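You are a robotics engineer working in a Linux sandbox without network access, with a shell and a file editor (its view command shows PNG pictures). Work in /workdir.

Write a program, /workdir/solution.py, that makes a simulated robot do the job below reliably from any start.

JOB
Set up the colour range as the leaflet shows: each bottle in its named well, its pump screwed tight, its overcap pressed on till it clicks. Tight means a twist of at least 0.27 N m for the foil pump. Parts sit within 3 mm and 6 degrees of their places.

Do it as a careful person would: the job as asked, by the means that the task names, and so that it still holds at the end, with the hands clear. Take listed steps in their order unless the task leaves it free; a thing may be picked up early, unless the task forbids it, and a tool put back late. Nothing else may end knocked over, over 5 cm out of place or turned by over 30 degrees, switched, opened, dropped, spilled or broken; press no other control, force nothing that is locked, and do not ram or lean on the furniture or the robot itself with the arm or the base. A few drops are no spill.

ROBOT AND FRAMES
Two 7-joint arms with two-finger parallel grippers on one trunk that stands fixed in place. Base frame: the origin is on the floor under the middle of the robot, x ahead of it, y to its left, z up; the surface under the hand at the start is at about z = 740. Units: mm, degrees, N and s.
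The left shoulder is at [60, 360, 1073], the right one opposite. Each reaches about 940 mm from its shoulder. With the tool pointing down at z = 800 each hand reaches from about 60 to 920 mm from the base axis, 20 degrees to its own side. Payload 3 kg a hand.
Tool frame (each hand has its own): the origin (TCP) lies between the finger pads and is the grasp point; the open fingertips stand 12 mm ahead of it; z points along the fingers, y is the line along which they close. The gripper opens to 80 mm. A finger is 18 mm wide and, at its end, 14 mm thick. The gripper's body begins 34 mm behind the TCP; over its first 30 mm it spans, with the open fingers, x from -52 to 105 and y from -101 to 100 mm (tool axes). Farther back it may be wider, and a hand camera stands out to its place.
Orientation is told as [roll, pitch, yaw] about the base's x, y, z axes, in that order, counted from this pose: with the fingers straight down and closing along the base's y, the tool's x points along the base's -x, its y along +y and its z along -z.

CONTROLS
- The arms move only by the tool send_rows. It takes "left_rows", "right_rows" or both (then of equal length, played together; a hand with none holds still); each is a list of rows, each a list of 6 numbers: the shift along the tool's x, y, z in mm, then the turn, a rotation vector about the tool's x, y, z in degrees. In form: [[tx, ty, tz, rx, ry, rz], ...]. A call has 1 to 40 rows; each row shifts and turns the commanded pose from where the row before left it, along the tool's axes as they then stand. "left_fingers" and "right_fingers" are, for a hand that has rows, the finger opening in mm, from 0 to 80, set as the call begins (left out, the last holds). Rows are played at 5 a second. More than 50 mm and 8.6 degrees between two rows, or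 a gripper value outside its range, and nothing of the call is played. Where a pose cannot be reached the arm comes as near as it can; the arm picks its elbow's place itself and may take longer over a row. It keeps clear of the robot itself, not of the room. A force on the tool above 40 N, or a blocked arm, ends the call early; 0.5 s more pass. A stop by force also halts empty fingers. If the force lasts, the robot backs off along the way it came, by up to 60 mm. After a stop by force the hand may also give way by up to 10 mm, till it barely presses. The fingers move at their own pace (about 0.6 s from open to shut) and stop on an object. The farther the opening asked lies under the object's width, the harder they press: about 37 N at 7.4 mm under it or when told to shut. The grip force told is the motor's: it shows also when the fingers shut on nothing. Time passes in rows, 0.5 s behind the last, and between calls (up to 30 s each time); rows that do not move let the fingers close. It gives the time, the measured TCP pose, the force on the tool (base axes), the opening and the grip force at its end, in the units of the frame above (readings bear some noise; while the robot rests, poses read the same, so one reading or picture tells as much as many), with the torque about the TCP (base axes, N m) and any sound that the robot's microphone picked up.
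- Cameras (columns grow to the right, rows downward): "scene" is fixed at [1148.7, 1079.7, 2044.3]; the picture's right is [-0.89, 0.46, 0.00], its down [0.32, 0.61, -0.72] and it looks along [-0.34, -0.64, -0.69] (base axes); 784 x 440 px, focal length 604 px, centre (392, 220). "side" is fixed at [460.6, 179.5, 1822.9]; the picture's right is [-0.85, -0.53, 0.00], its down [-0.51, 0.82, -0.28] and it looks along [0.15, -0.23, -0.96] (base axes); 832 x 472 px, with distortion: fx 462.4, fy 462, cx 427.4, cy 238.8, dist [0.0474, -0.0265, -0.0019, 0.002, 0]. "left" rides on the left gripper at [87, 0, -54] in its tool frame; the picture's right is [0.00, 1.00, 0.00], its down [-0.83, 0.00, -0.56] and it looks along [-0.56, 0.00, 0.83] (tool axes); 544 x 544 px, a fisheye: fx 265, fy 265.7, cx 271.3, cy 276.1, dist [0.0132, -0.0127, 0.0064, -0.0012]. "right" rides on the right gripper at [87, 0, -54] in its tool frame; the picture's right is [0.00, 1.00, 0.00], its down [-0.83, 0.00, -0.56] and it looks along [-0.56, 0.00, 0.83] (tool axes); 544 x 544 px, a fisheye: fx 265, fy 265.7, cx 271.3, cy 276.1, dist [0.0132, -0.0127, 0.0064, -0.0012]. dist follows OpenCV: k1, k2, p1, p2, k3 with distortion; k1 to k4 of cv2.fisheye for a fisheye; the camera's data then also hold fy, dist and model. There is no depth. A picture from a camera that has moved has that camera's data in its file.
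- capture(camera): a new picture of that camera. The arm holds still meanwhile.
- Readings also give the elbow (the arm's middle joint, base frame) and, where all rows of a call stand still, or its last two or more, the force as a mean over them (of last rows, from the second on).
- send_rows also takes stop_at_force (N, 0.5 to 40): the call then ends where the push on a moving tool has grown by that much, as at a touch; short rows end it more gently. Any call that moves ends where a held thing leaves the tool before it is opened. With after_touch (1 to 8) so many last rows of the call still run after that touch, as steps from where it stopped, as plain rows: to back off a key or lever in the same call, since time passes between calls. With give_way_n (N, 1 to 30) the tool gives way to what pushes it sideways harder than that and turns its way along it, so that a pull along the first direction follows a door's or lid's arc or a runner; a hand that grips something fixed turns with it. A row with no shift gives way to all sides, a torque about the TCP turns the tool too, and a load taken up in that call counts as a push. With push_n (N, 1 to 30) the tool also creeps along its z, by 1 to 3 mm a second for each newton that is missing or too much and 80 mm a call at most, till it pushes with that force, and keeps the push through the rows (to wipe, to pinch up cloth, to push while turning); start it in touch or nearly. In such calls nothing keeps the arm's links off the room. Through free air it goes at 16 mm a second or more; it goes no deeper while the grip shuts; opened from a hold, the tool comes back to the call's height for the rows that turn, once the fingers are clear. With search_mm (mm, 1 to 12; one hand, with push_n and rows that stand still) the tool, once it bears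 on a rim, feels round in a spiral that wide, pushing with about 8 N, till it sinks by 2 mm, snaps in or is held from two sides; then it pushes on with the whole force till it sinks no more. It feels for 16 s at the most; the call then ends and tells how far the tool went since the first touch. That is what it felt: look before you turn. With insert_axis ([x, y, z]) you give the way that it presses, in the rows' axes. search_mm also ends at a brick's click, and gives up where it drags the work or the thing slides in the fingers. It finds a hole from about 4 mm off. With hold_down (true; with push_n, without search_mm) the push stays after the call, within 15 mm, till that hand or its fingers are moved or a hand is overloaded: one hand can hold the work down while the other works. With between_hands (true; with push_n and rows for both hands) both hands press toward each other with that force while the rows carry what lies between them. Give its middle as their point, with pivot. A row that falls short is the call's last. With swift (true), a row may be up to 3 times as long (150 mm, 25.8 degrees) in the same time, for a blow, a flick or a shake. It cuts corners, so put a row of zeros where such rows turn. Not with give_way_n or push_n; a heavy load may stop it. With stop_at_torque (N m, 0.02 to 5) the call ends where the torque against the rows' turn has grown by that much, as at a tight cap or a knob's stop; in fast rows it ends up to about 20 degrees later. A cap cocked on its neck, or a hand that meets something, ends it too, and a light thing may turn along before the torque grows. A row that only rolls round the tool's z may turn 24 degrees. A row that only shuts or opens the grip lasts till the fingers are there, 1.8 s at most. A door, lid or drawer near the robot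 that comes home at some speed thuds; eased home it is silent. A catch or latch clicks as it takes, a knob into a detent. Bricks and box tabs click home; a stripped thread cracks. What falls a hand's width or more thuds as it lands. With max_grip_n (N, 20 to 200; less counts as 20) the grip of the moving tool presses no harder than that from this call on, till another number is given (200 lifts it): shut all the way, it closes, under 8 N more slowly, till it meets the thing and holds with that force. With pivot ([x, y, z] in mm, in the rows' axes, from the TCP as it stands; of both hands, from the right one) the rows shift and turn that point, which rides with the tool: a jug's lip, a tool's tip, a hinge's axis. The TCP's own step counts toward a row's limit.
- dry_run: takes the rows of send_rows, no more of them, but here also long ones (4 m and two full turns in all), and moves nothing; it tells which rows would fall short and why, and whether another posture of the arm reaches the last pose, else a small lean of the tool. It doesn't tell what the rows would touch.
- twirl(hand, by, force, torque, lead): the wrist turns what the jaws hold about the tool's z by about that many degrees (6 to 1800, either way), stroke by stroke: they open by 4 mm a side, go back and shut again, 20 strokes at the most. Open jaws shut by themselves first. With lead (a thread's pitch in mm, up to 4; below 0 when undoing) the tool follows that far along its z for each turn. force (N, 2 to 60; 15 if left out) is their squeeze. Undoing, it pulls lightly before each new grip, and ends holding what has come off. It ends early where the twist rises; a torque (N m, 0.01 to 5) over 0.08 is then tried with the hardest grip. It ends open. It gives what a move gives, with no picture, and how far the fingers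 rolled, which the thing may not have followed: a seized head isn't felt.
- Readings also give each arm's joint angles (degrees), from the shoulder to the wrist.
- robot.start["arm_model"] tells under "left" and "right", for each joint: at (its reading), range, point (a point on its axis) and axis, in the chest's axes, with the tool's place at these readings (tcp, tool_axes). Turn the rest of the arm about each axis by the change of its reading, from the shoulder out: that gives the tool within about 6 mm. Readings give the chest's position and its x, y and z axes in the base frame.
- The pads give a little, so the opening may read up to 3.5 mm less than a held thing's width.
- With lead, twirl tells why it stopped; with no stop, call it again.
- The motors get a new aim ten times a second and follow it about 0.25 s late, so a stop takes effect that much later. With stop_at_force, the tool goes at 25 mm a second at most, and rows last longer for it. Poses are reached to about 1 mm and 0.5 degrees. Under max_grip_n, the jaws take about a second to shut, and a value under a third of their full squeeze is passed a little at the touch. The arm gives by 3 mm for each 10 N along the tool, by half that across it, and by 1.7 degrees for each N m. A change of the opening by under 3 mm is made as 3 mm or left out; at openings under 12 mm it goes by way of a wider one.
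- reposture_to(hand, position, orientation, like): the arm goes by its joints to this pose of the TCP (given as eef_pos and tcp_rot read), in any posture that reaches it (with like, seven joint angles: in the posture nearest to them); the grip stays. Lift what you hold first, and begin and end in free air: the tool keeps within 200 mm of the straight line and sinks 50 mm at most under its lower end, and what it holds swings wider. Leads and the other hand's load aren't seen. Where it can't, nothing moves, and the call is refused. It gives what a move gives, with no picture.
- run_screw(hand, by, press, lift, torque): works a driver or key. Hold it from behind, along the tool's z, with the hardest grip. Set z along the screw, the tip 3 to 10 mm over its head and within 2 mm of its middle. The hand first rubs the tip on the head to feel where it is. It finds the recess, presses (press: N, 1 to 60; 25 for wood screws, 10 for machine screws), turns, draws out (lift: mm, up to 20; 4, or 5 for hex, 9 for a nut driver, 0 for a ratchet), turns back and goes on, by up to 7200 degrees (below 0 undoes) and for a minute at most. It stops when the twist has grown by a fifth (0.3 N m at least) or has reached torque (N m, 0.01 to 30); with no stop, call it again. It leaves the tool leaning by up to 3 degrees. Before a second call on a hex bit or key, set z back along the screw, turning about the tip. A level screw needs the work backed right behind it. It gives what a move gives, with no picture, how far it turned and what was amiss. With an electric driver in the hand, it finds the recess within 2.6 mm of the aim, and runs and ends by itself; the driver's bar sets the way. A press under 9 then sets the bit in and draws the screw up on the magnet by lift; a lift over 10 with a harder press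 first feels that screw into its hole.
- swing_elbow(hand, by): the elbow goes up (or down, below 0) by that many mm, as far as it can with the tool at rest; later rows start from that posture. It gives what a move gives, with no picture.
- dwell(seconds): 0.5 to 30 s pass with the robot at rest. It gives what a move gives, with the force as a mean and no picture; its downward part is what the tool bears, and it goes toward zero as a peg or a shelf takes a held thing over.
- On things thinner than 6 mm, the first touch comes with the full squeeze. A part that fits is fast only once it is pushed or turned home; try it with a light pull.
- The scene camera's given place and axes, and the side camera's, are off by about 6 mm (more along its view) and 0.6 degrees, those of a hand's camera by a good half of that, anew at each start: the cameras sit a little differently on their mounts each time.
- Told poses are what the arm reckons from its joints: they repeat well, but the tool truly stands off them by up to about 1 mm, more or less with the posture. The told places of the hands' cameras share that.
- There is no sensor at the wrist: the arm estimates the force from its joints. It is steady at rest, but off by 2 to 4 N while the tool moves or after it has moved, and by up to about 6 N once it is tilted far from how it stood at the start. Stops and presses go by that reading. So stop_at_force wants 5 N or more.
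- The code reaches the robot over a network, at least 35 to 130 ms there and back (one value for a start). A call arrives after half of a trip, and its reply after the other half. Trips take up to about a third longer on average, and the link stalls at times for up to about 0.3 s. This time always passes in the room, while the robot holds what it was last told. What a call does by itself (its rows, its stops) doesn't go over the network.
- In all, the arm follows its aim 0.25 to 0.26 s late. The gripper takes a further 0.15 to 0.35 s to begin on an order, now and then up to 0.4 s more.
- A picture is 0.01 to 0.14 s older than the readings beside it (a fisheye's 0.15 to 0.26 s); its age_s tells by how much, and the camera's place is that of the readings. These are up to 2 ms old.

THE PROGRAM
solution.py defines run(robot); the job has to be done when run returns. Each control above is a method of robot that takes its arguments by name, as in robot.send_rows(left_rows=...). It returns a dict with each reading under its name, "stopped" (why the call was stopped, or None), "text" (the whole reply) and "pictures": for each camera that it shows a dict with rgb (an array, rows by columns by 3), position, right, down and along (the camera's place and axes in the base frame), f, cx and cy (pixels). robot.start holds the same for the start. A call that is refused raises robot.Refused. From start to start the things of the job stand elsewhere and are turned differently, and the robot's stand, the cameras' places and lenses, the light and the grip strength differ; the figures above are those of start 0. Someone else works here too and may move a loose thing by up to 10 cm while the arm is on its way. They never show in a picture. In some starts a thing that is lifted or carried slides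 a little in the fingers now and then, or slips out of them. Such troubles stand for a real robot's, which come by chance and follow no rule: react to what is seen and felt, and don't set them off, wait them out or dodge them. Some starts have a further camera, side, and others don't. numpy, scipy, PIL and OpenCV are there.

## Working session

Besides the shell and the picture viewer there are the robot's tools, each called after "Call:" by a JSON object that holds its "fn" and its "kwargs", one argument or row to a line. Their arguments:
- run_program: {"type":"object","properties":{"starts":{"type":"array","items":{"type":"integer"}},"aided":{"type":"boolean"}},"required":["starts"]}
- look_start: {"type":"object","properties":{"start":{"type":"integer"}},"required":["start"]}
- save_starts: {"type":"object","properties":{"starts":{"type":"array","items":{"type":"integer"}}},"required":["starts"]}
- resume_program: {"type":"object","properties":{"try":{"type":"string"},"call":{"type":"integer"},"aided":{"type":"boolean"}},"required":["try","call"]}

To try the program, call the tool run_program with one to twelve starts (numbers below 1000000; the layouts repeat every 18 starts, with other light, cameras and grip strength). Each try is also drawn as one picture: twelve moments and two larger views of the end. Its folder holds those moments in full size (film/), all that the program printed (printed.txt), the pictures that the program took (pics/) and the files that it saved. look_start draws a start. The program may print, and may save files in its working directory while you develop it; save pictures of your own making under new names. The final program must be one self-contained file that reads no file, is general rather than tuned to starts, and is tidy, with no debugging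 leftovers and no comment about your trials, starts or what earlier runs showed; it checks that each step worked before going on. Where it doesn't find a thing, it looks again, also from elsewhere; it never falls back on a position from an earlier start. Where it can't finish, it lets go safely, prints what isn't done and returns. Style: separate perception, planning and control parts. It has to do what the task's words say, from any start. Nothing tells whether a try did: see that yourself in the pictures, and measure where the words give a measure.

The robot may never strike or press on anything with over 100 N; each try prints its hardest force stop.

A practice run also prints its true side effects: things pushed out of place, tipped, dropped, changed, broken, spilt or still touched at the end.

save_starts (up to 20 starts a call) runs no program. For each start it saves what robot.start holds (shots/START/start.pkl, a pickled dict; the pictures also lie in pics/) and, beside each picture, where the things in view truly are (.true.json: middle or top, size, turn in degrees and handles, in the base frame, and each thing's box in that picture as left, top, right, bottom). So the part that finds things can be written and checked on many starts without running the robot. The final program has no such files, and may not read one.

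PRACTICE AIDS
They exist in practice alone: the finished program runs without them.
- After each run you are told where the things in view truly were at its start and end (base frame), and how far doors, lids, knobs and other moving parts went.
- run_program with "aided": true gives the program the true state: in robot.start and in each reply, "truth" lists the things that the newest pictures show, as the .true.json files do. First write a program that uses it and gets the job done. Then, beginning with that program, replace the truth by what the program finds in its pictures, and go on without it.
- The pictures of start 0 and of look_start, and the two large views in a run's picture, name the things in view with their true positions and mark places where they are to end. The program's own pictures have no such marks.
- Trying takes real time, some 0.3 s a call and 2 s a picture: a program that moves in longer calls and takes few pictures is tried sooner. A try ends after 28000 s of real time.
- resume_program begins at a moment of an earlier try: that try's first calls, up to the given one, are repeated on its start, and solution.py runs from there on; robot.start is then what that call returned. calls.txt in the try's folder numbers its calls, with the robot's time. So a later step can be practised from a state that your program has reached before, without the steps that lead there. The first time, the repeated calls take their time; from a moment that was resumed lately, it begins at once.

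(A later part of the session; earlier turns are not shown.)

```bash
cd /workdir && cat src/e2_eyes.py src/e4_job.py
```

```text
class Eyes:
    """Takes views with the hands' cameras, and keeps the world up to date with them."""
    # Viewpoints: a target in the station's frame, then the camera's azimuth, elevation and distance from it.
    PLINTH_VIEWS = (((0, 0, 0), 180, 62, 330), ((0, 30, 0), 110, 55, 290), ((0, 10, 0), 180, 85, 250),
                    ((0, 20, 0), 240, 58, 280), ((0, 40, 0), 160, 40, 350))
    NEAR_VIEWS = (((200, 60, 60), 170, 40, 400), ((-110, 160, -15), 180, 70, 290))
    FAR_VIEWS = (((-110, 400, -15), 180, 70, 290), ((-40, 340, -15), 100, 52, 340), ((30, 500, -15), 180, 70, 290),
                 ((130, 380, -15), 180, 68, 300), ((70, 180, -15), 180, 72, 290), ((-50, 290, -15), 250, 55, 320))
    RACK_VIEWS = (((-117, 300, 100), 180, 55, 220), ((-110, 60, -15), 180, 75, 290))
    USUAL_AREA, WHOLE_AREA = Box(-225, 330, -200, 640, 0), Box(-225, 400, -640, 640, 0)
    # The proof that a guess needs to be worth a closer look, to be believed after that, and to be believed without it.
    FAINT, PROVED, PLAIN = {BOTTLE: 0.03, PUMP: 0.06, CAP: 0.03}, {BOTTLE: 0.1, PUMP: 0.12, CAP: 0.15}, 0.13
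    LEANING = 0.05                  # the gain in proof that shows a part to lean on something
    STILL_THERE, GONE = 0.10, 0.03  # the certainty that a known part needs from close by, and from afar
    SLID, SHIFTED = 0.12, 0.2       # gains in certainty: for a held part's slide down, and for any other shift

    def __init__(self, arms):
        self.arms = arms
        self.mounts = {side: np.zeros(6) for side in SIDES}
        self.white = None
        self.fruitless = Counter()  # searches for each shape

    @property
    def world(self):
        return self.arms.world

    def view(self, hand):
        view = View(hand.picture(), hand.pose, hand.width, hand.load)
        view.pose = view.mounted(self.mounts[hand.side])
        return view

    def fit(self, part, views, reach):
        """The part's tracing where the views show it, with an eye to what hides it."""
        floor = part.foot[2] if part.shape is PUMP and not part.lying else self.world.ground(part.middle)
        return refit(part, views, reach, self.world.parts, floor - 1)

    def look(self, wish, sides=SIDES, subject=None):
        """A view from about the wished place, by the hand that can best take it; None if none can."""
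        arms = self.arms
        relief, blinds = arms.relief(), arms.relief(without=[subject])
        stops = [arms.planner.viewpoint(hand.side, relief, blinds, wish, hand.joints, hand.load, hand.width)
                 for hand in map(arms.hands.get, sides)]
        stop = min(filter(None, stops), key=lambda stop: stop.cost + 4 * (stop.side != arms.active), default=None)
        if stop is None:
            return None
        try:
            hand = arms.go_above(stop)
            if np.linalg.norm(hand.pose.p - stop.pose.p) > 5:
                hand.move(stop.pose, Hand.LADEN)
        except Trouble as trouble:
            return print(f"{trouble}; doing without that view")
        return self.view(hand)

    def looks(self, wishes, sides=SIDES, subject=None):
        return list(filter(None, (self.look(wish, sides, subject) for wish in wishes)))

    def tour(self, side, spots, swing=0.0):
        """Views by one hand; the right one takes them mirrored."""
        station, sign = self.world.station, 1 if side == "left" else -1
        return self.looks([Wish(station.outer(np.array(target) * [1, sign, 1]),
                                bearing(station.R[:, 0]) + sign * (azimuth + swing), elevation, distance)
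                           for target, azimuth, elevation, distance in spots], [side])

    def find_station(self):
        """Finds the station roughly, in the first pictures or else in new ones from over the table."""
        arms = self.arms
        views = [View(picture, arms.hands[name].pose if name in SIDES else None)
                 for name, picture in arms.link.robot.start["pictures"].items()]
        station = locate_station(views)
        for hand, _ in itertools.product(arms.hands.values(), range(3)):
            if station is None:
                hand.move(Pose(hand.aim.p + 15 * UP, hand.aim.R @ turn([0, 1, 0], 12.0)))
                views.append(self.view(hand))
                station = locate_station(views)
        if station is None:
            raise Stuck("the plinth with the wells is not to be seen")
        arms.world = World(station)

    def get_bearings(self):
        """Surveys the table; if that fails, again from other sides."""
        self.find_station()
        for swing in (0, 20, -20):
            try:
                return self.survey(swing)
            except Trouble as trouble:
                print(f"{trouble}; looking anew")
        raise Stuck("the table cannot be made out")

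    def survey(self, swing):
        """Measures the station and the cameras' mounts, and finds the leaflet and the parts."""
        near = {"right": self.tour("right", self.PLINTH_VIEWS, swing)}
        wide = {"right": self.tour("right", self.RACK_VIEWS, swing)}
        near["left"] = self.tour("left", self.PLINTH_VIEWS, swing)
        wide["left"] = self.tour("left", self.NEAR_VIEWS + self.FAR_VIEWS, swing)
        station, self.mounts, misfits = calibrate(self.world.station, near)
        if np.median(misfits) > 0.8:
            raise Trouble("the plinth's edges do not fit the pictures")
        for side in SIDES:
            for view in near[side] + wide[side]:
                view.pose = view.mounted(self.mounts[side])
        views = near["right"] + wide["right"] + near["left"] + wide["left"]
        self.arms.world = world = World(station)
        world.leaflet = locate_leaflet(station, near["right"][::2] + near["left"][::2] + wide["left"][::5])
        self.white = white_point(world, views)
        for shape in SHAPES:
            self.note(shape, views, self.USUAL_AREA, self.PLAIN)

    def guesses(self, shape, views, area):
        """While a part of that shape is missing: tracings of what may be one, for one kind of place after the other."""
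        if self.world.missing(shape):
            yield [self.fit(perch, views, 3.0) for perch in self.world.perches(shape)]
        for lying in {BOTTLE: (False, True), PUMP: (True,), CAP: (True, False)}[shape]:
            if self.world.missing(shape):
                yield find_parts(self.world, shape, lying, views, area)
        if self.world.missing(shape) and shape is PUMP:
            yield find_leaning_pumps(self.world, views, area)

    def inspect(self, part):
        """The best tracing of a part in new views from close by: at rest about there, or else leaning on something."""
        world = self.world
        views = self.looks(Wish(part.middle, azimuth, 62, 200) for azimuth in (115.0, 180.0, 245.0))
        ways = [at_rest(world, part.shape, True, [*part.middle[:2], bearing(part.axis) + end]) for end in (0, 180)] \
            if part.lying else [part] + [perch for perch in world.perches(part.shape) if perch.overlaps(part)]
        rests = [self.fit(way, views, 10.0 if way.lying else 3.0) for way in ways]
        resting = max(rests, key=lambda tracing: tracing.proof)
        leans = [refit_freely(way, views, world.parts) for way in (part, resting.part) if part.shape is not CAP]
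        if part.shape is PUMP:
            x, y, _ = world.station.inner(part.middle)
            leans += find_leaning_pumps(world, views, Box(x - 50, x + 50, y - 50, y + 50, 0))
        return max([resting] + leans, key=lambda tracing: tracing.proof + self.LEANING * (tracing is resting))

    def note(self, shape, views, area, plain=math.inf):
        """Adds the missing parts of a shape that the views show; after a closer look, unless their proof is plain."""
        world = self.world
        for found in self.guesses(shape, views, area):
            for tracing in distinct(found)[:world.missing(shape) + 2]:
                if not world.missing(shape) or tracing.proof < self.FAINT[shape]:
                    break
                if tracing.proof < plain or (tracing.part.lying and shape is not CAP):
                    tracing = self.inspect(tracing.part)
                    if tracing.proof < self.PROVED[shape] / (1 + self.fruitless[shape] / 2) or world.knows(tracing.part):
                        continue
                part = tracing.part
                part.oriented = shape is not CAP or not part.lying
                part.tints = tint_misfit(part, [trace[0] for trace in tracing.traces], self.white) if shape is BOTTLE else None
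                world.add(part)
        name_bottles(world)

    def search_near(self, lost):
        """Looks round the place where a part went missing: whether its neighbours are still there, and for what is not."""
        world, station = self.world, self.world.station
        x, y, _ = np.clip(station.inner(lost.middle), [-170, -600, 0], [120, 600, 0])
        spot = station.outer([x, y, MAT.top])
        views = self.looks(Wish(spot + 45 * heading(azimuth), azimuth, 68, 300) for azimuth in (90.0, 160.0, 200.0, 270.0))
        if lost.shape is PUMP:      # it may well be caught high up, on the rack or on a bottle
            views += self.looks(Wish(spot + 140 * UP, azimuth, 58, 260) for azimuth in (120.0, 240.0))
        for part in [part for part in world.loose if part.distance(spot) < 180]:
            if self.fit(part, views, 3.0).certainty < self.GONE and part.colour != "clear":
                world.forget(part)
        for shape in SHAPES:
            self.note(shape, views, Box(x - 240, x + 240, y - 240, y + 240, 0))

    def search(self, shape):
        """Looks all over the table for the missing parts of a shape, unless that has been in vain twice."""
        views = []
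        for swing, side in itertools.product(((0, 35), (-25, 18), ())[self.fruitless[shape]], SIDES):
            if self.world.missing(shape):
                views += self.tour(side, self.PLINTH_VIEWS[1:4] + self.RACK_VIEWS + self.FAR_VIEWS, swing)
                self.note(shape, views, self.WHOLE_AREA)
        self.fruitless[shape] += bool(views and self.world.missing(shape))
        self.world.searched = self.fruitless[BOTTLE] > 1

    def confirm(self, part, views, reach=6.0):
        """Corrects a loose part's place by the views. If it is not there, it counts as missing."""
        tracing = self.fit(part, views, reach)
        if tracing.certainty < self.STILL_THERE / (2 if part.colour == "clear" else 1):
            raise self.world.forget(part)
        # The flatter the sight, the less it tells of how far away the part is.
        level = np.mean([unit(part.middle - view.pose.p) for view in views], 0) * [1, 1, 0]
        part.foot, part.axis = tracing.part.foot - level * (level @ (tracing.part.middle - part.middle)), tracing.part.axis

    def measure(self, well, views, least=STILL_THERE):
        """Corrects the place of what stands in a well, and tells whether its top part is to be seen there."""
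        shift, certainty = refit_stack(well, views, self.world.parts, self.world.station.p[2] - 1)
        for part in well.parts:
            part.foot = part.foot + shift
        return certainty > least

    def check_well(self, well, hand):
        """Looks whether a well's top part stands there, if need be from more sides. A clear bottle hardly shows."""
        top = well.parts[-1]
        if not self.measure(well, [self.view(hand)]) and top.colour != "clear":
            wishes = [Wish(top.point(top.shape.top - 15), azimuth, 50, 170) for azimuth in (135, 180, 225)]
            views = self.looks(wishes, [hand.side], top)
            if views and not self.measure(well, views, self.STILL_THERE / 2):
                raise well.lose()

    def check_grip(self, hand, views):
        """Corrects where the load sits in the fingers. That it slid down is believed sooner than any other shift."""
        held, gain = refit_held(hand.load, views)
        down = -hand.pose.R[2]
        slide = (held.middle - hand.load.middle) @ down
        if gain > self.SHIFTED:
            hand.load.move_to(held)
        elif gain > self.SLID and slide > 2.5:
            hand.load.foot = hand.load.foot + slide * down

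    def orient(self, cap):
        """Looks at a lying overcap from both ends, till it is plain which one is open."""
        views = []
        for swing, elevation in ((0, 70), (22, 66), (-22, 74), (8, 62)):
            views += self.looks((Wish(cap.middle, bearing(cap.axis) + end + swing, elevation, 165) for end in (0, 180)),
                                subject=cap)
            self.confirm(cap, views)
            vote = foot_is_open(cap, views)
            if abs(vote) > 0.12:
                break
        cap.move_to(cap.turned_round() if vote < 0 else cap)
        cap.oriented = True


class Job:
    """The order of the work, and what to do when a step goes wrong."""
    TRIES = 6
    EASY, BLOCKED = 8.0, 9.0    # costs: of a transfer that needs no better one, and of a grip that is too cramped

    def __init__(self, robot):
        self.arms = Arms(robot)
        self.eyes = Eyes(self.arms)
        self.skills = Skills(self.arms, self.eyes)
        self.lost = None    # a part that has just gone missing

    @property
    def world(self):
        return self.arms.world

    @property
    def handling(self):
        return self.skills.handling

    def work(self):
        """All bottles first, then all pumps, then all overcaps. Where a step fails twice, the other wells go first."""
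        self.eyes.get_bearings()
        steps = {BOTTLE: self.stand_bottle, PUMP: self.fit_pump, CAP: self.fit_cap}
        tries = Counter()
        while due := [well for well in self.world.wells if well.due and tries[well, well.due] < self.TRIES]:
            well = min(due, key=lambda well: (SHAPES.index(well.due), tries[well, well.due] // 2))
            tries[well, well.due] += 1
            try:
                self.free_hand()
                if self.lost is not None:
                    lost, self.lost = self.lost, None
                    self.eyes.search_near(lost)
                steps[well.due](well)
            except Trouble as trouble:
                print(f"{trouble}; trying anew")
                if isinstance(trouble, Gone):
                    self.lost = trouble.part

    def free_hand(self):
        """After a step that broke off: the hand lets go of what it only grips, and sets down what it carries."""
        hand = self.arms.hands[self.arms.active]
        if hand.load is not None and not hand.squeezing:
            self.lost = self.skills.release(hand)
        hand.ease()
        if hand.load is not None:
            self.arms.rise(hand)
            self.skills.put_down(hand, self.handling.refuge(hand.side, hand.load, hand.pose, hand.joints, self.arms.relief()))
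        elif hand.squeezing:
            hand.open(hand.width + 12)

    def loose(self, shape):
        """The loose parts of a shape, after a search for those that are missing."""
        self.eyes.search(shape)
        return self.world.all_loose(shape)

    def final_relief(self, without=None):
        """The table as it will be when the last overcap is fetched."""
        finished = [part for well in self.world.wells for part in well.finished()]
        return Relief(self.world, finished + [cap for cap in self.world.all_loose(CAP) if cap is not without])

    def lay_aside(self, part, goal, shun=(), limit=math.inf):
        """Moves a part to a free spot from which it can be brought to the goal, if there is a way under that cost."""
        now = self.arms.relief(without=[part])
        later = self.final_relief(part) if part.shape is CAP else now
        transfer = self.handling.detour(part, goal, now, later, self.goal_relief(goal), shun)
        if transfer is None or transfer.cost > limit:
            return False
        self.skills.put_down(self.skills.pick(transfer), transfer.goal)
        return True

    def goal_relief(self, goal):
        return self.arms.relief(without=[part for part in self.world.parts
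                                         if part.shape is not BOTTLE and part.distance(goal.foot) < 8])

    def fetch(self, choose, well, shape):
        """Picks up one of the parts that `choose` gives, in a grip in which it can be put into its seat at the well."""
        goal = well.seat(shape)
        for detours in range(3):
            parts = choose()
            if not parts:
                raise Trouble(f"no {shape.name} is found for the {well.name} well")
            parts = [part for part in parts if not part.lying and part.distance(well.floor) < 8] or parts
            reliefs = {part: self.arms.relief(without=[part]) for part in parts}
            best = cheapest(self.handling.transfer(part, [goal], reliefs[part], self.goal_relief(goal)) for part in parts)
            if best and (best.cost < self.EASY or detours):
                break
            part = min(parts, key=lambda part: self.handling.pick_cost(part, reliefs[part]))
            if detours == 2 or not self.lay_aside(part, goal, limit=best.cost - 1 if best else math.inf):
                break
        if best is None:
            raise Trouble(f"no {shape.name} can be brought to the {well.name} well")
        return self.skills.pick(best)

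    def rescue_caps(self, well):
        """Moves the overcaps that would be out of reach once the wells are filled, and the bottles that hinder that."""
        wells = dict(zip(WELL_NAMES, self.world.wells))
        for cap in self.world.all_loose(CAP) if self.eyes.fruitless[CAP] else self.loose(CAP):
            if cap.distance(well.floor) < 200 and self.handling.pick_cost(cap, self.final_relief(cap)) > self.BLOCKED:
                for bottle in sorted(self.world.all_loose(BOTTLE), key=lambda bottle: bottle.distance(cap.middle)) + [None]:
                    if self.lay_aside(cap, wells["blue"].finished()[2]) or not bottle or bottle.distance(cap.middle) > 190:
                        break
                    self.lay_aside(bottle, wells[bottle.colour].seat(BOTTLE), [cap])

    def stand_bottle(self, well):
        self.eyes.search(BOTTLE)
        self.rescue_caps(well)
        hand = self.fetch(lambda: [bottle for bottle in self.loose(BOTTLE) if bottle.colour == well.name], well, BOTTLE)
        self.skills.insert(hand, well)

    def next_pumps(self):
        """A pump that lies about, before those that hang nearest to the plinth."""
        return sorted(self.loose(PUMP), key=lambda pump: (not pump.lying, pump.distance(self.world.station.p)))[:2]

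    def fit_pump(self, well):
        self.eyes.search(PUMP)
        if not well.has(PUMP):
            hand = self.fetch(self.next_pumps, well, PUMP)
            self.skills.insert(hand, well)
        self.skills.screw(well)

    def oriented_caps(self):
        for cap in self.loose(CAP):
            if not cap.oriented:
                self.eyes.orient(cap)
        return self.world.all_loose(CAP)

    def fit_cap(self, well):
        self.eyes.search(CAP)
        if not well.has(CAP):
            hand, snaps = self.fetch(self.oriented_caps, well, CAP), self.arms.link.snaps
            self.skills.insert(hand, well)
            well.clicked = self.arms.link.snaps > snaps
        if not well.clicked:
            self.skills.press(well)

    def finish(self):
        """Lets go, takes both hands out of the way, and tells what is left undone."""
        if self.world is None:
            print("Not done: nothing was set up.")
            return
        for _ in range(3):
            try:
                self.free_hand()
                for side in SIDES:
                    self.arms.park(side)
                break
            except Trouble as trouble:
                print(trouble)
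        lacks = {BOTTLE: "no bottle", PUMP: "no tight pump", CAP: "no clicked overcap"}
        undone = [f"the {well.name} well has {lacks[well.due]}" for well in self.world.wells if well.due]
        print(f"Not done: {'; '.join(undone)}." if undone else "The colour range is set up.")


def run(robot):
    job = Job(robot)
    try:
        job.work()
    except Exception as trouble:    # whatever stops the work, the hands still have to let go safely
        print(f"Cannot go on: {trouble}")
    job.finish()
```

```bash
cd /workdir && cat src/e3_skills.py src/d_control.py; sed -n 1,28p src/c1_plan.py
```

```text
class Skills:
    """What one hand does with one part, each step checked by sight or by feel."""
    STANDOFF = 30.0
    # How far above its seat each part first meets what it goes into or onto.
    ENTRY = {BOTTLE: -WELL_FLOOR, PUMP: BOTTLE.top - PUMP_SEATED - PUMP.bottom, CAP: PUMP.top - CAP_RESTING}
    # Where else to try, in mm from the aim, when a part catches there.
    OFFSETS = np.vstack([np.zeros(3), 2.5 * heading(np.arange(0.0, 360, 90)), 5.0 * heading(np.arange(45.0, 405, 60))])
    RUBS = (2.2, 3.2, 2.6, 3.6, 2.2, 3.2, 4.0)    # how widely to rub a part on a rim, time after time
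    SEATED = 5.5                                  # what stays lower than this over its seat is past the rim
    SCREW_PUSH, CAP_PUSH, TIGHT_TWIST = 33.0, 32.0, 0.3

    def __init__(self, arms, eyes):
        self.arms, self.eyes = arms, eyes

    @property
    def world(self):
        return self.arms.world

    @property
    def handling(self):
        return Handling(self.arms.planner, self.world)

    def pick(self, transfer):
        """Takes the part in the planned grip, after a look from above and another from close by."""
        part, grip, fit = transfer.part, transfer.grip, transfer.grip.fit
        hand = self.arms.go_above(transfer.pick, fit.opening)
        self.eyes.confirm(part, [self.eyes.view(hand)])
        hand.move(aligned(transfer.pick.pose, grip.held, part).raised(self.STANDOFF))
        self.eyes.confirm(part, [self.eyes.view(hand)], 3.0)
        pose = aligned(transfer.pick.pose, grip.held, part)
        hand.move(pose.raised(self.STANDOFF - 4))
        if hand.sink(pose.p) > 2 or not hand.grasp(fit):
            raise self.world.forget(part)
        held = part.seen_from(hand.pose)
        if abs(grip.held.axis[1]) < 0.5:
            held.foot, held.axis = held.foot * [1, 0, 1], unit(held.axis * [1, 0, 1])
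        self.world.loose.remove(part)
        self.world.carried.append(held)
        hand.load = held
        hand.move(hand.aim.shifted(self.handling.way_out(part)))
        return hand

    def bring_over(self, hand, goal, height, well=None):
        """Carries the load to that height over its goal, with a look at how it sits in the fingers. Tells the views."""
        relief = self.arms.relief(without=well.parts[1:] if well else [])
        stop = self.handling.put(hand.side, hand.load, goal, relief, hand.joints)
        if stop is None:
            raise Trouble(f"the {hand.side} hand cannot put the {hand.load} down as it holds it")
        self.arms.go_above(stop)
        views = [self.eyes.view(hand)]
        self.eyes.check_grip(hand, views)
        hand.move(aligned(stop.pose, hand.load, goal).raised(height))
        return views + [self.eyes.view(hand)]

    def put_down(self, hand, goal):
        """Sets the load down at a free spot."""
        self.world.avoided.append(goal)
        self.bring_over(hand, goal, 15 - goal.shape.bottom * (not goal.lying))
        if hand.sink(aligned(hand.aim, hand.load, goal).p - 4 * UP) > 16:
            raise Trouble(f"something is in the way of the {hand.load}")
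        self.world.avoided.remove(goal)
        part = self.release(hand)
        part.move_to(goal)
        self.world.loose.append(part)
        self.leave(hand)

    def release(self, hand):
        """Opens the fingers; tells where the part then is."""
        part = hand.load.carried_by(hand.pose)
        hand.open(max(FITS[part.shape].opening, hand.width + 12))
        self.world.carried.clear()
        return part

    def leave(self, hand):
        hand.move(hand.aim.raised(45))

    def lower(self, hand, seat, offset=0.0):
        """Lowers the load toward its seat till it touches; tells how far above the seat it stays."""
        return hand.sink(aligned(hand.aim, hand.load, seat).p + offset - 3 * UP) - 3

    def insert(self, hand, well):
        """Brings the load down into its seat at the well, and lets it stand there."""
        shape = hand.load.shape
        short, entered = self.ENTRY[shape] + 9, self.ENTRY[shape] - 6
        views = self.bring_over(hand, well.seat(shape), short + 3, well)
        seen = not well.parts or self.eyes.measure(well, views)
        for offset in self.OFFSETS[:5 if shape is CAP else None]:
            hand.move(aligned(hand.aim, hand.load, well.seat(shape)).shifted(offset).raised(short))
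            short = self.lower(hand, well.seat(shape), offset)
            if short < -2.5 and not seen and not well.tight:
                raise well.lose()
            for radius in self.RUBS:
                if shape is not BOTTLE and self.SEATED < short < entered:
                    short = self.work_in(hand, well, short, radius)
            if short < entered:
                return self.let_stand(hand, well, shape is BOTTLE or short <= self.SEATED)
            short += 3
            hand.shift(3 * UP)
        if shape is CAP:
            hand.load.move_to(hand.load.turned_round())
            raise Trouble(f"the overcap does not go over the pump at the {well.name} well, so it must be upside down")
        raise Trouble(f"the {hand.load} does not find its way in at the {well.name} well")

    def work_in(self, hand, well, short, radius):
        """Works a pump or an overcap over the close-fitting rim that it rests on; tells how far above its seat it stays."""
        shape, pivot = hand.load.shape, hand.load.carried_by(hand.aim).foot
        swing = self.arms.planner.swing(hand.side, hand.aim, hand.joints, pivot, self.arms.relief(well.parts), hand.width)
        if hand.rub(pivot, swing, radius) < 1.5:
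            hand.shift(3 * UP)
            views = [self.eyes.view(hand)]
            self.eyes.check_grip(hand, views)
            self.eyes.measure(well, views)
            hand.move(aligned(hand.aim, hand.load, well.seat(shape)).raised(short + 2))
        return self.lower(hand, well.seat(shape))

    def let_stand(self, hand, well, seated):
        """Lets go of a part at a well, and looks whether it stays in its seat."""
        seat, part = well.seat(hand.load.shape), self.release(hand)
        part.move_to(seat)
        well.parts.append(part)
        self.leave(hand)
        if not seated:
            raise well.lose()
        self.eyes.check_well(well, hand)

    def upright_stop(self, well, height, opening):
        """Where the hand that can best do so stands upright at that height over a well."""
        relief, place = self.arms.relief(well.parts[1:]), well.parts[-1].foot * [1, 1, 0] + height * UP
        stops = [self.arms.planner.upright(hand.side, place, relief, opening, hand.joints) for hand in self.arms.hands.values()]
        stop = min(filter(None, stops), key=lambda stop: stop.cost + 2.5 * (stop.side != self.arms.active), default=None)
        if stop is None:
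            raise Trouble(f"no hand can stand upright over the {well.name} well")
        return stop

    def screw(self, well):
        """Screws the pump down stroke by stroke. The push keeps the bottle from turning till the pump is tight."""
        pump, fit, planner = well.parts[1], FITS[PUMP], self.arms.planner
        stop = planner.wound_back(self.upright_stop(well, pump.foot[2] + fit.height, fit.opening))
        hand, chain = self.arms.go_above(stop, fit.opening), planner.chains[stop.side]
        seen = self.eyes.measure(well, [self.eyes.view(hand)])
        hand.move(Pose(pump.point(fit.height + 20), stop.pose.R))
        for _ in range(6):
            if abs(hand.sink(pump.point(fit.height))) > 2:
                raise Trouble(f"the fingers met something at the {well.name} well")
            if not hand.grasp(fit):
                raise Trouble(f"the fingers did not close well on the pump at the {well.name} well") if seen else well.lose()
            self.twist(hand, well, chain.room(hand.joints)[1] - 5)
            hand.open(fit.opening)
            if well.tight:
                return self.leave(hand)
            hand.roll(10 - chain.room(hand.joints)[0], 20)
            hand.move(Pose(pump.point(fit.height + 2), frame(-UP, hand.aim.R[:, 0])))
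        raise Trouble(f"the pump at the {well.name} well does not come tight")

    def twist(self, hand, well, stroke):
        """One stroke with the gripped pump. Once its thread is used up, it is tight if the twist rises far enough."""
        push, lowest, used_up = hand.push + self.SCREW_PUSH, hand.pose.p[2] - 8, well.turned > THREAD_TURN
        if used_up:
            hand.bear_down(well.floor, push, lowest)
            well.tight = "torque" in (hand.roll(40, 5, stop_at_torque=self.TIGHT_TWIST) or "")
            stroke = 80 if well.tight else stroke - 40
        for _ in range(2):
            hand.bear_down(well.floor, push, lowest)
            if not hand.roll(stroke / 2, 8 if well.tight else 15, THREAD_LEAD * (not used_up)):
                well.turned += stroke / 2
        hand.ease()
        hand.move(Pose(well.floor * [1, 1, 0] + (hand.pose.p[2] + 0.5) * UP, frame(-UP, hand.aim.R[:, 0])), Hand.GENTLE)
        bottle, pump = well.parts
        bottle.foot = well.floor.copy()
        pump.foot = bottle.point(max(PUMP_SEATED - THREAD_LEAD * well.turned / 360, PUMP_TIGHT))

    def press(self, well):
        """Presses the overcap with the shut fingers till it clicks."""
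        cap = well.parts[-1]
        stop = self.upright_stop(well, cap.foot[2] + CAP.top + FINGER_AHEAD, 0.0)
        hand = self.arms.go_above(stop, 0.0)
        hand.move(stop.pose.raised(10))
        idle, snaps = hand.push, self.arms.link.snaps
        short = hand.sink(stop.pose.p - 3 * UP)
        if short < 1.2:
            raise well.lose()
        if short > 7:
            cap = well.parts.pop().raised(short - 3)
            self.world.loose.append(cap.turned_round() if short > self.ENTRY[CAP] - 3 else cap)
            raise Trouble(f"the overcap at the {well.name} well stands too high")
        for share in (0.5, 0.75, 1.0):
            if self.arms.link.snaps == snaps:
                hand.bear_down(cap.foot, idle + share * self.CAP_PUSH, stop.pose.p[2] - 6)
        hand.ease()
        well.clicked = self.arms.link.snaps > snaps
        self.leave(hand)
        if not well.clicked:
            raise Trouble(f"the overcap at the {well.name} well did not click")
        cap.foot[2] = well.parts[1].foot[2] + CAP_CLICKED


# ======================================================================================
# Control: moving one hand, and feeling with it
# ======================================================================================

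class Link:
    """The robot, its latest readings, and the snaps that it has heard."""

    def __init__(self, robot):
        self.robot = robot
        self.readings = robot.start
        self.snaps = 0

    def call(self, control, **arguments):
        try:
            self.readings = getattr(self.robot, control)(**arguments)
        except self.robot.Refused as refusal:
            raise Refusal(f"{control} was refused: {refusal}") from refusal
        sounds = [line for line in self.readings["text"].splitlines() if line.startswith("heard")]
        self.snaps += any("snap" in line or "click" in line for line in sounds)
        return self.readings


def rows_through(places, turns):
    """One row for each step from pose to pose."""
    back = turns[:-1].inv()
    return np.c_[back.apply(np.diff(places, axis=0)), (back * turns[1:]).as_rotvec(degrees=True)].tolist()


def rows_along(path, step, sweep=7.5):
    """Rows that follow a path evenly, each at most so many mm and degrees long."""
    turns = Rotation.from_matrix(path.R)
    lengths = np.maximum(np.linalg.norm(np.diff(path.p, axis=0), axis=1) / step,
                         np.degrees((turns[:-1].inv() * turns[1:]).magnitude()) / sweep)
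    marks = np.r_[0, np.cumsum(lengths + 1e-6)]
    even = np.linspace(0, marks[-1], math.ceil(marks[-1]) + 1)
    places = np.stack([np.interp(even, marks, column) for column in path.p.T], 1)
    return rows_through(places, Slerp(marks, turns)(even))


def line(start, end):
    return Pose(np.array([start.p, end.p]), np.array([start.R, end.R]))


class Hand:
    """One arm with its gripper. It keeps count of its aim, the pose that the rows build on."""
    DOWNWARD = np.diag([-1.0, 1.0, -1.0])
    STILL = [0.0] * 6
    FAST, BRISK, LADEN, CAREFUL, GENTLE = 32.0, 22.0, 16.0, 12.0, 4.0    # mm a row
    TOUCH = 7.0
    STIFFNESS = 1.9     # N for each mm that the aim lies within something

    def __init__(self, link, side):
        self.link, self.side = link, side
        self.load = None    # what it holds, in the tool's frame
        self.aim = self.pose
        self.pressing = False

    def _reading(self, name):
        return self.link.readings[f"{self.side}_{name}"]

    @property
    def pose(self):
        R = Rotation.from_euler("xyz", self._reading("tcp_rot"), degrees=True).as_matrix() @ self.DOWNWARD
        return Pose(np.array(self._reading("eef_pos"), float), R)

    @property
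    def joints(self):
        return np.radians(self._reading("joint angles"))

    @property
    def width(self):
        return self._reading("width")

    @property
    def push(self):
        """How hard the tool pushes downward."""
        return self._reading("ft_force")[2]

    @property
    def squeezing(self):
        return self._reading("grip_force") > 6 and self.width > 8

    def play(self, rows, fingers=None, **options):
        """Plays rows and tells why they were stopped, if they were."""
        if fingers is not None:
            options[f"{self.side}_fingers"] = float(fingers)
        for first in range(0, len(rows), 40):
            some = rows[first:first + 40]
            stopped = self.link.call("send_rows", **{f"{self.side}_rows": some}, **options)["stopped"]
            self._move_aim(some, stopped)
            self.check_hold()
            if stopped:
                return stopped
        return None

    def _move_aim(self, rows, stopped):
        """The aim follows the rows. A stop sets it to the tool's pose, and in free air it drifts toward that."""
        (p, R), pose = self.aim, self.pose
        for row in rows:
            p, R = p + R @ row[:3], R @ Rotation.from_rotvec(row[3:], degrees=True).as_matrix()
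        share = 1.0 if stopped else 0.0 if self.pressing else 0.3 if np.linalg.norm(pose.p - p) < 6 else 1.0
        self.aim = Pose(p + share * (pose.p - p), Slerp([0, 1], Rotation.from_matrix([R, pose.R]))(share).as_matrix())

    def check_hold(self):
        if self.load is not None and not self.squeezing:
            raise Trouble(f"the {self.load} slipped out of the {self.side} hand")

    def rest(self, seconds=0.5):
        self.link.call("dwell", seconds=seconds)
        self.check_hold()

    def picture(self):
        """A picture of the hand's camera, taken at rest."""
        self.rest()
        return self.link.robot.capture(camera=self.side)["pictures"][self.side]

    def follow(self, path, step, fingers=None):
        """Goes along a path through free air."""
        stopped = self.play(rows_along(path, step), fingers)
        if stopped or np.linalg.norm(self.pose.p - path.p[-1]) > 8:
            raise Trouble(f"the {self.side} arm did not get through: {stopped}")

    def move(self, pose, step=CAREFUL, fingers=None):
        self.follow(line(self.aim, pose), step, fingers)

    def can_follow(self, path, last):
        keep = np.unique(np.linspace(0, len(path.p) - 1, 30).round().astype(int))
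        rows = rows_through(np.vstack([self.aim.p, path.p[keep], last.p]),
                            Rotation.from_matrix([self.aim.R, *path.R[keep], last.R]))
        return "fall short" not in self.link.robot.dry_run(**{f"{self.side}_rows": rows})["text"]

    def travel(self, path, step, fingers=None):
        """Straight up to the path's start, and along it."""
        if path.p[0, 2] - self.aim.p[2] > 1:
            self.move(path.at(0), self.BRISK)
        onward = Pose(np.vstack([self.aim.p, path.p[1:]]), np.vstack([self.aim.R[None], path.R[1:]]))
        self.follow(onward, step, fingers)

    def reposture(self, pose, q=None):
        """Goes to a pose by its joints, in a posture like the given one; tells whether the robot found a way there."""
        with warnings.catch_warnings():
            warnings.simplefilter("ignore")     # a level tool has many sets of angles, and any of them will do
            angles = Rotation.from_matrix(pose.R @ self.DOWNWARD).as_euler("xyz", degrees=True)
        posture = {} if q is None else {"like": np.degrees(q).tolist()}
        try:
            self.link.call("reposture_to", hand=self.side, position=pose.p.tolist(), orientation=angles.tolist(), **posture)
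        except Refusal:
            return False
        self.aim = self.pose
        self.check_hold()
        return True

    def shift(self, by, step=GENTLE, wait=0, **options):
        """Shifts the aim by a vector of the base frame, whatever the tool meets."""
        return self.play(rows_along(line(self.aim, self.aim.shifted(by)), step) + [self.STILL] * wait, **options)

    def sink(self, point):
        """Goes down to a point, or till it touches; tells how far above the point it stays."""
        self.pressing = True
        for _ in range(5):
            before = self.pose.p[2]
            stopped = self.shift(point - self.aim.p, 5.0, wait=1, stop_at_force=self.TOUCH)
            short = self.pose.p[2] - point[2]
            if not stopped or short < 4.5 or before - self.pose.p[2] < 1:
                break
        self.ease()
        return short

    def ease(self):
        """Stops pressing."""
        lean = self.pose.p - self.aim.p
        if self.pressing and lean[2] > 1.5:
            self.shift(lean, 6.0)
        self.pressing = False

    def grasp(self, fit):
        """Closes the fingers, with each of the limits to their squeeze in turn; tells whether they hold what they should."""
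        for limit in fit.squeezes:
            self.play([self.STILL] * 4, fingers=0, max_grip_n=limit)
            if not -3.5 < self.width - fit.width < 5:
                return False
        return self.width - fit.width < 2

    def open(self, opening):
        self.load = None
        self.play([self.STILL] * 4, fingers=opening)

    def bear_down(self, spot, push, lowest):
        """Presses downward till the force reads that much, and keeps the tool over the spot meanwhile."""
        self.pressing = True
        for _ in range(7):
            lack, aside = push - self.push, (spot - self.pose.p) * [1, 1, 0]
            if -3 < lack < 1.5 and np.linalg.norm(aside) < 1.8:
                return
            if self.pose.p[2] < lowest or self.pose.p[2] - self.aim.p[2] > 32:
                raise Trouble(f"the {self.side} hand finds nothing firm to press on")
            self.shift(0.8 * aside - np.clip(lack / self.STIFFNESS, -4, 9) * UP, wait=1)

    def roll(self, angle, step, lead=0.0, **options):
        """Rolls the tool clockwise round its own axis, and advances it by the lead for each turn."""
        count = math.ceil(abs(angle) / step)
        return self.play([[0, 0, lead * angle / count / 360, 0, 0, angle / count]] * count, **options)

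    def rub(self, pivot, swing, radius):
        """Presses lightly and spirals outward, swinging to and fro round the pivot so that friction drags nothing along.

        Tells how far the tool sank meanwhile.
        """
        height, (low, high) = self.pose.p[2], swing
        self.pressing = True
        self.shift((height - 3.2 - self.aim.p[2]) * UP)
        upright = angle_between(self.aim.R[:, 2], -UP) < 2
        travelled = np.arange(41) * (18.0 if upright else 8.0) + high - 2 * low
        R = turn(-self.aim.R[:, 2] if upright else UP, low + np.abs(travelled % (2 * (high - low)) - (high - low)))
        out = radius * np.sqrt(np.linspace(0, 1, 41))
        places = pivot + R @ (self.aim.p - pivot) + out[:, None] * heading(out / radius * 950)
        self.play(rows_through(places, Rotation.from_matrix(R @ self.aim.R)))
        self.ease()
        return height - self.pose.p[2]


# ======================================================================================
# Planning: the arm's kinematics, clearances, and the choice of grips, viewpoints and routes
# ======================================================================================

class Chain:
    """Kinematics of one arm, for many postures at once. Joint angles are in radians."""
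    EASY = np.radians([5.0, -5.0, 0.0, 125.0, 0.0, 60.0, -45.0])
    MARGIN = math.radians(8)
    LEAST_BEND = math.radians(34)

    def __init__(self, start, side):
        model = start["arm_model"][side]
        chest = Pose(np.array(start["chest position"], float), np.array(start["chest axes"], float).T)
        self.zero = np.radians(model["at"])
        self.low, self.high = np.radians(model["range"]).T + [[self.MARGIN], [-self.MARGIN]]
        self.low[3] = max(self.low[3], self.LEAST_BEND)
        self.points = chest.outer(model["point"])
        self.axes = unit(np.array(model["axis"]) @ chest.R.T)
        self.skews = np.cross(np.eye(3), self.axes[:, None])
        self.tool = Pose(chest.outer(model["tcp"]),
                         Rotation.from_matrix(chest.R @ np.array(model["tool_axes"]).T).as_matrix())
        self.roll = np.sign(self.axes[6] @ self.tool.R[:, 2]) * np.radians(np.eye(7)[6])    # of one degree, clockwise

    def room(self, q):
        """How many degrees the tool can still roll counterclockwise, and how many clockwise."""
        return np.sort((np.array([self.low[6], self.high[6]]) - q[6]) / self.roll[6]) * [-1, 1]
```

```bash
cd /workdir && cat src/b2b_contour.py; cat t46.py t42.py jobsim.py t44.py
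```

```text
# The exact profile of each shape, as corners (place along the axis, radius). The bent end of a pump's tube is left out.
PROFILES = {
    BOTTLE: np.array([(0, 0), (0, 14.5), (0.9, 16.7), (2.4, 17.8), (4.5, 18.2), (95, 18.2), (99, 17.6), (102, 16),
                      (104.5, 13.6), (106, 10.8), (125, 10.8), (125, 8.8), (124, 8.8)]),
    PUMP: np.array([(-55, 1.9), (0, 1.9), (0, 13.3), (20, 13.3), (20, 9.7), (29.5, 9.7), (29.5, 7.7),
                    (44.5, 7.7), (44.5, 0)]),
    CAP: np.array([(1, 10.3), (0, 10.3), (0, 11.4), (28, 11.4), (28, 0)])}


def hides(part, points, eye):
    """Whether the part's body lies between each point and the eye."""
    sight = points[:, None] + unit(eye - points)[:, None] * np.geomspace(1.5, 250, 34)[:, None] - part.foot
    along = sight @ part.axis
    profile = PROFILES[part.shape][{BOTTLE: slice(1, -2), PUMP: slice(-1), CAP: slice(2, -1)}[part.shape]]
    radius = np.interp(along, *profile.T, left=0, right=0)
    return (np.linalg.norm(sight - along[..., None] * part.axis, axis=-1) < radius - 0.3).any(1)


def contour(part, eye, spacing):
    """The edges that the part shows to the eye: points, the short step along the edge at each, and weights."""
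    profile = PROFILES[part.shape]
    axes = frame(part.axis, eye - part.foot + 1e-3 * across(part.axis))
    distance, _, height = (eye - part.foot) @ axes
    spans = np.diff(profile, axis=0)
    normals = unit(spans[:, ::-1] * [-1, 1])    # along the axis, and away from it

    def facing(face, along, radius, cosine):
        return normals[face, 0] * (height - along) + normals[face, 1] * (distance * cosine - radius)

    def place(along, radius, angle):
        return np.stack([radius * np.cos(angle), radius * np.sin(angle), along + 0 * angle], -1)

    pieces = []
    for face, span in enumerate(spans):
        along, radius = profile[face]
        if face:
            count = math.ceil(math.tau * radius / spacing)
            angle = (np.arange(count) + 0.5) * math.tau / count
            fronts = sum(facing(f, along, radius, np.cos(angle)) > 0 for f in (face - 1, face))
            crease = 0.5 * (normals[face - 1] @ normals[face] < 0.3)
            weight = np.choose(fronts, [crease * (part.shape is CAP), 1.0, crease])
            pieces.append((place(along, radius, angle), place(0, math.tau * radius / count, angle + math.pi / 2), weight))
        cosine = -facing(face, along, radius, 0) / (normals[face, 1] * distance + 1e-9)
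        if abs(cosine) < 1:
            count = math.ceil(np.linalg.norm(span) / spacing)
            along, radius = (profile[face] + span * (np.arange(count)[:, None] + 0.5) / count).T
            for angle in np.outer([1, -1], np.full(count, math.acos(cosine))):
                pieces.append((place(along, radius, angle), place(*span / count, angle), np.ones(count)))
    points, steps, weights = (np.concatenate(piece) for piece in zip(*pieces))
    points, steps = points @ axes.T + part.foot, steps @ axes.T
    shown = (weights > 0) & ((part.shape is CAP) | ~hides(part, points, eye))
    return points[shown], steps[shown], weights[shown]


class Tracing:
    """A part's contour in some views, to score small moves of it. Other parts hide it, and so does a floor."""

    def __init__(self, part, views, others=(), floor=-np.inf):
        self.part, self.traces = part, []
        for view in views:
            distance = np.linalg.norm(part.middle - view.pose.p)
            if distance > 470:
                continue
            points, steps, weights = contour(part, view.pose.p, max(1.5, distance / 90))
            pixels = view.project(points)
            shown = view.sees(pixels) & (points[:, 2] > floor)
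            for other in [*others, *view.loads]:
                if other is not part and angle_between(other.middle - view.pose.p, part.middle - view.pose.p) < 40:
                    shown &= ~hides(other, points, view.pose.p)
            weights = weights * np.linalg.norm(view.project(points + steps) - pixels, axis=1) * min(1, 200 / distance)
            if shown.sum() > 10:
                self.traces.append((view, points[shown], unit(steps[shown]), weights[shown]))
        self.weights = np.concatenate([[30.0]] + [trace[3] for trace in self.traces])

    def _supports(self, moves, blur):
        supports = [view.support(moves.outer(points), tangents @ np.swapaxes(moves.R, 1, 2), blur)[0]
                    for view, points, tangents, _ in self.traces]
        return np.concatenate([np.zeros((len(moves.p), 1))] + supports, 1).clip(-0.15)

    def score(self, moves, blur):
        """How well the views bear the contour out after each of the rigid moves, from about 0 to 1."""
        return self._supports(moves, blur) @ self.weights / self.weights.sum()

    def _weaker(self, chosen):
        """The mean support along the weaker part of the chosen edges."""
        support = self._supports(Pose(np.zeros((1, 3)), np.eye(3)[None]), MEDIUM)[0]
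        support, weights = support[np.r_[True, chosen]], self.weights[np.r_[True, chosen]]
        weights[0] *= max(0.5, np.mean(np.r_[True, chosen]))
        order = np.argsort(support)
        weaker = order[np.cumsum(weights[order]) - weights[order] < 0.7 * weights.sum()]
        return np.average(support[weaker], weights=weights[weaker])

    @cached_property
    def certainty(self):
        """How well the views bear out a part that is known, from about 0 to 1; a stray edge or two cannot fake it."""
        return self._weaker(np.ones(len(self.weights) - 1, bool))

    @cached_property
    def proof(self):
        """The same for a part that is sought. Of a plain cylinder, the sides and the ends both have to show."""
        if self.part.shape is PUMP:
            return self.certainty
        tangents = np.vstack([np.zeros((0, 3))] + [trace[2] for trace in self.traces])
        sides = np.abs(tangents @ self.part.axis) > 0.9
        return math.sqrt(max(self._weaker(sides), 0) * max(self._weaker(~sides), 0))


def distinct(tracings):
    """The tracings, the best proved first, without those that overlap a better one."""
    kept = []
    for tracing in sorted(tracings, key=lambda tracing: -tracing.proof):
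        if not any(tracing.part.overlaps(other.part) for other in kept):
            kept.append(tracing)
    return kept


def moves_about(pivot, shifts, axis, angles):
    R = turn(axis, angles)
    return Pose(pivot + shifts - R @ pivot, R)


def refit(part, views, reach, others=(), floor=-np.inf):
    """The part's tracing once it is shifted at its own height, and swung if it lies, to where the views show it."""
    others = [other for other in others if other is not part]
    swing = min(16, reach * (3 if part.shape is CAP else 1)) * part.lying
    for blur, spans, count in ((SOFT, [reach, reach, swing], 9 if reach > 3 else 5), (MEDIUM, [1.2, 1.2, swing / 4], 5)):
        tracing = Tracing(part, views, others, floor)

        def moves(x):
            return moves_about(part.middle, x * [1, 1, 0], UP, x[:, 2])

        best, _ = climb(lambda x: tracing.score(moves(x), blur), [0, 0, 0], spans, 2, count)
        part = part.carried_by(moves(best[None]).at(0))
    return Tracing(part, views, others, floor)


def refit_freely(part, views, others):
    """The part's tracing once it is shifted and tilted in any way, as it may be if it leans on something."""
    others = [other for other in others if other is not part]
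    for blur, shift, tilt in ((SOFT, 4.0, 8.0), (MEDIUM, 1.2, 2.5)):
        tracing, sideways = Tracing(part, views, others), frame(part.axis, across(part.axis)).T[:2]

        def moves(x):
            return moves_about(part.middle, x[:, :3], x[:, 3:] @ sideways, np.linalg.norm(x[:, 3:], axis=1))

        best, _ = climb(lambda x: tracing.score(moves(x), blur), np.zeros(5), [shift] * 3 + [tilt] * 2, 4, 3)
        part = part.carried_by(moves(best[None]).at(0))
    return Tracing(part, views, others)


def refit_stack(well, views, others, floor):
    """How far what stands in a well is to be shifted, as the views show it; and then the certainty of its top part."""
    tracings = [Tracing(part, views, others, floor) for part in well.parts]
    shares = np.array([tracing.weights.sum() for tracing in tracings])

    def score(shifts, blur):
        moves = moves_about(well.floor, shifts, UP, np.zeros(len(shifts)))
        astray = np.linalg.norm(well.parts[0].foot + shifts - well.floor, axis=1) - WELL_PLAY
        return shares @ [tracing.score(moves, blur) for tracing in tracings] / shares.sum() - \
            0.005 * dot(shifts, shifts) - np.maximum(astray, 0)

    shift, _ = climb(lambda shifts: score(shifts, SOFT), [0, 0, 0], [3.5, 3.5, 0], 1, 9)
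    shift, _ = climb(lambda shifts: score(shifts, MEDIUM), shift, [1, 1, 0], 3)
    top = well.parts[-1]
    rest = [other for other in others if other is not top]
    return shift, Tracing(replace(top, foot=top.foot + shift), views, rest, floor).certainty


def refit_held(held, views):
    """A held part, slid and swung between the fingers to where the views show it; and the certainty gained by that.

    It is taken to slide downward rather than sideways.
    """
    closing = np.array([0.0, 1.0, 0.0])
    down = unit(-views[-1].tool.R[2] * [1, 0, 1])
    views = [view.from_tool() for view in views]
    before = Tracing(held, views).certainty

    def moves(x):
        return moves_about(np.zeros(3), x[:, :2] @ [down, np.cross(closing, down)], closing, x[:, 2])

    for blur, spans, count in ((SOFT, [13, 9, 16], 19), (MEDIUM, [1.5, 1, 1.5], 5)):
        tracing = Tracing(held, views)
        best, _ = climb(lambda x: tracing.score(moves(x), blur) - np.abs(x) @ [0.003, 0.025, 0.006], [0, 0, 0], spans, 2, count)
        held = held.carried_by(moves(best[None]).at(0))
    return held, Tracing(held, views).certainty - before
from data import *
ims=[]
for s in (0,3,4,7,9,12,13,15,16,17):
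    st=pickle.load(open(f'shots/{s}/start.pkl','rb'))
    for cam in ('scene','side'):
        if cam not in st['pictures']: continue
        v=View(st['pictures'][cam])
        for side in SIDES:
            ch=Chain(st,side); q=np.radians(st[side+'_joint angles'])[None]; tool,P,A=ch.forward(q); tool=tool.at(0); P=P[0]; A=A[0]
            C=(P[5]+tool.outer([0,0,-200]))/2
            if not v.sees(v.project(np.array([C,C+110*UP,P[5]+130*A[5],P[5]-130*A[5]]))).all(): continue
            half,n=230,300; im=crop(v,C,half,n).copy(); z=unit(C-v.pose.p); R=frame(z,np.cross(z,UP))
            def put(pts,col):
                u=(np.array(pts,float)-v.pose.p)@R; u=u[:,:2]/u[:,2:]*np.linalg.norm(C-v.pose.p)
                for x,y in (u+half)/(2*half)*(n-1): cv2.circle(im,(int(round(x)),int(round(y))),1,col,-1)
            ring=heading(np.arange(0,360,15.))
            for zz in (-180,-290): put(tool.outer(46*ring+zz*UP),(255,0,0))
            F=frame(A[5],across(A[5]))
            put(P[5]+130*A[5]+45*ring@F.T,(0,200,0)); put(P[5]-56*A[5]+45*ring@F.T,(0,0,255)); put(ch.limb_points(q)[0],(255,160,0))
            ims.append(im)
print(len(ims)); sheet(ims[:12],4)
import sys; args=sys.argv[1:]; sys.argv=sys.argv[:1]
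from jobsim import *
s=int(args[0]); mode=args[1]
rng=np.random.default_rng(s)
spots=[(65,250),(30,177),(-107,136),(-175,190),(-190,20),(-80,0),(-75,-100),(60,60),(-120,-120),(-30,-210),(0,330),(-200,300)]
for x,y in spots:
    OUT.clear(); t0=time.time(); f=Fake(); job=Job(f); w=t13.world_of(s)
    l=LEAF.get(s) if isinstance(LEAF,dict) else LEAF[s]
    w.leaflet=Pose(*l) if l is not None else Pose(w.station.outer([140.,0,-29.5]),np.eye(3))
    w.loose=[]
    for i,well in enumerate(w.wells):
        well.parts=well.finished(); well.tight=well.clicked=True
    well=w.wells[int(rng.integers(5))]; well.parts.pop(); well.clicked=False
    cap=at_rest(w,CAP,False,[*w.station.outer([x,y,0])[:2],0]); cap.oriented=True
    if mode=='down': cap=cap.turned_round()
    w.loose=[cap]
    job.eyes.get_bearings=lambda: setattr(job.arms,'world',w)
    try: job.work(); job.finish()
    except Exception: traceback.print_exc()
    print(s,(x,y),well.name,' '.join(OUT)[:260],'bad',f.bad,'t',round(time.time()-t0),flush=True)
"""kinematic dry run of the whole job: planning + routes + code paths, no pictures"""
import sol,sys,time,pickle,traceback,copy
from sol import *
import t13
import warnings; warnings.simplefilter('ignore'); np.set_printoptions(precision=1,suppress=True,linewidth=200)
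LEAF=pickle.load(open('leaflets.pkl','rb'))
class Fake:
    class Refused(Exception): pass
    def __init__(s):
        s.start=dict(t13.start); s.r=dict(s.start); s.r['text']=''; s.r['stopped']=None; s.ch={k:Chain(s.start,k) for k in SIDES}; s.rows=0; s.calls=0; s.bad=0
        for c in s.ch.values(): c.low=c.low-c.MARGIN; c.high=c.high+c.MARGIN
        s.pose={k:Pose(np.array(s.r[k+'_eef_pos']),Rotation.from_euler('xyz',s.r[k+'_tcp_rot'],degrees=True).as_matrix()@Hand.DOWNWARD) for k in SIDES}
    def setp(s,k,p,R,q):
        s.pose[k]=Pose(p,R); s.r=dict(s.r); s.r[k+'_eef_pos']=p.tolist(); s.r[k+'_tcp_rot']=Rotation.from_matrix(R@Hand.DOWNWARD).as_euler('xyz',degrees=True).tolist(); s.r[k+'_joint angles']=np.degrees(q).tolist()
    def send_rows(s,**kw):
        k='left' if 'left_rows' in kw else 'right'; p,R=s.pose[k]; q=np.radians(s.r[k+'_joint angles']); s.calls+=1
        for row in kw[k+'_rows']:
            row=np.array(row); assert np.linalg.norm(row[:3])<=50 and np.linalg.norm(row[3:])<=(24 if abs(row[:5]).max()<1e-9 or abs(row[3:5]).max()<1e-9 else 8.6),row
            p,R=p+R@row[:3],R@Rotation.from_rotvec(row[3:],degrees=True).as_matrix(); s.rows+=1
            if abs(row).max()>0:
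                qq,m=s.ch[k]._descend(Pose(p[None],R[None]),q[None],6,False); q=qq[0]
                if m[0]>3: s.bad+=1
        s.setp(k,p,R,q); s.r['stopped']='torque' if 'stop_at_torque' in kw else None
        if k+'_fingers' in kw: s.r[k+'_width']=kw[k+'_fingers']; s.r[k+'_grip_force']=0
        return s.r
    def dwell(s,**kw): return s.r
    def dry_run(s,**kw): return {'text':''}
    def reposture_to(s,hand,position,orientation,like):
        s.setp(hand,np.array(position),Rotation.from_euler('xyz',orientation,degrees=True).as_matrix()@Hand.DOWNWARD,np.radians(like)); OUT.append('RP'); return s.r
OUT=[]
def sink(self,point):
    self.shift(point-self.aim.p); return 3.0 if sys._getframe(1).f_code.co_name in('lower','press','put_down') else 0.
Hand.sink=sink
def grasp(self,fit):
    r=self.link.readings; r[self.side+'_width']=fit.width; r[self.side+'_grip_force']=20; return True
Hand.grasp=grasp
def bear(self,*a): self.link.snaps+=1
Hand.bear_down=bear
Eyes.view=lambda s,h:1; Eyes.confirm=lambda *a:None; Eyes.measure=lambda *a:True; Eyes.check_grip=lambda *a:None
sol.foot_is_open=lambda c,v:1.0 if len(v)>1 else 0.
_pick=Skills.pick
def pick(self,t):
    OUT.append(f"{t.part.shape.name[0]}{'*' if 'lay_aside' in [f.name for f in traceback.extract_stack()] else ''}[{t13.show(t).replace('phi ','').replace('cost ','').split(' pick')[0]}]"); return _pick(self,t)
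Skills.pick=pick
sol.print=lambda *a:OUT.append('!!'+str(a[0]))
for s in map(int,sys.argv[1:]):
    OUT.clear(); t0=time.time(); f=Fake(); job=Job(f); w=t13.world_of(s)
    l=LEAF.get(s) if isinstance(LEAF,dict) else LEAF[s]
    w.leaflet=Pose(*l) if l is not None else Pose(w.station.outer([140.,0,-29.5]),np.eye(3))
    for p in w.loose: p.oriented=p.shape is not CAP
    job.eyes.get_bearings=lambda: setattr(job.arms,'world',w)
    try: job.work(); job.finish()
    except Exception: traceback.print_exc()
    print(s,' '.join(OUT),'rows',f.rows,'calls',f.calls,'bad',f.bad,'t',round(time.time()-t0),flush=True)
from data import *
import glob,json,sys,re
def pview(f):
    r=json.load(open(f[:-4]+'.json')); r['rgb']=np.array(Image.open(f).convert('RGB')); return View(r)
def pics(d): return sorted(glob.glob(d+'/pics/*.png'),key=lambda f:int(re.search(r'/(\d+)_[a-z]+\.png',f).group(1)))
if __name__=='__main__':
    d='runs/036_start1012'; ims=[]; P=np.array([655,95,870.])
    for f in pics(d):
        n=int(re.search(r'/(\d+)_[a-z]+\.png',f).group(1))
        if n<700: continue
        v=pview(f); px=v.project(P); dist=np.linalg.norm(P-v.pose.p)
        if not v.sees(px): continue
        h=int(265*75/dist); im=cv2.getRectSubPix(v.rgb,(2*h,2*h),tuple(map(float,px))); im=cv2.resize(im,(180,180))
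        for z in (760,900):
            q=(v.project(np.array([655.5,98.5,z]))-px)*90/h+90; cv2.circle(im,tuple(int(x) for x in q),2,(255,0,0),-1)
        cv2.putText(im,f.split('/')[-1][:-4],(2,12),0,.45,(255,255,0),1); ims.append(im)
    print(len(ims)); sheet(ims,7)
```

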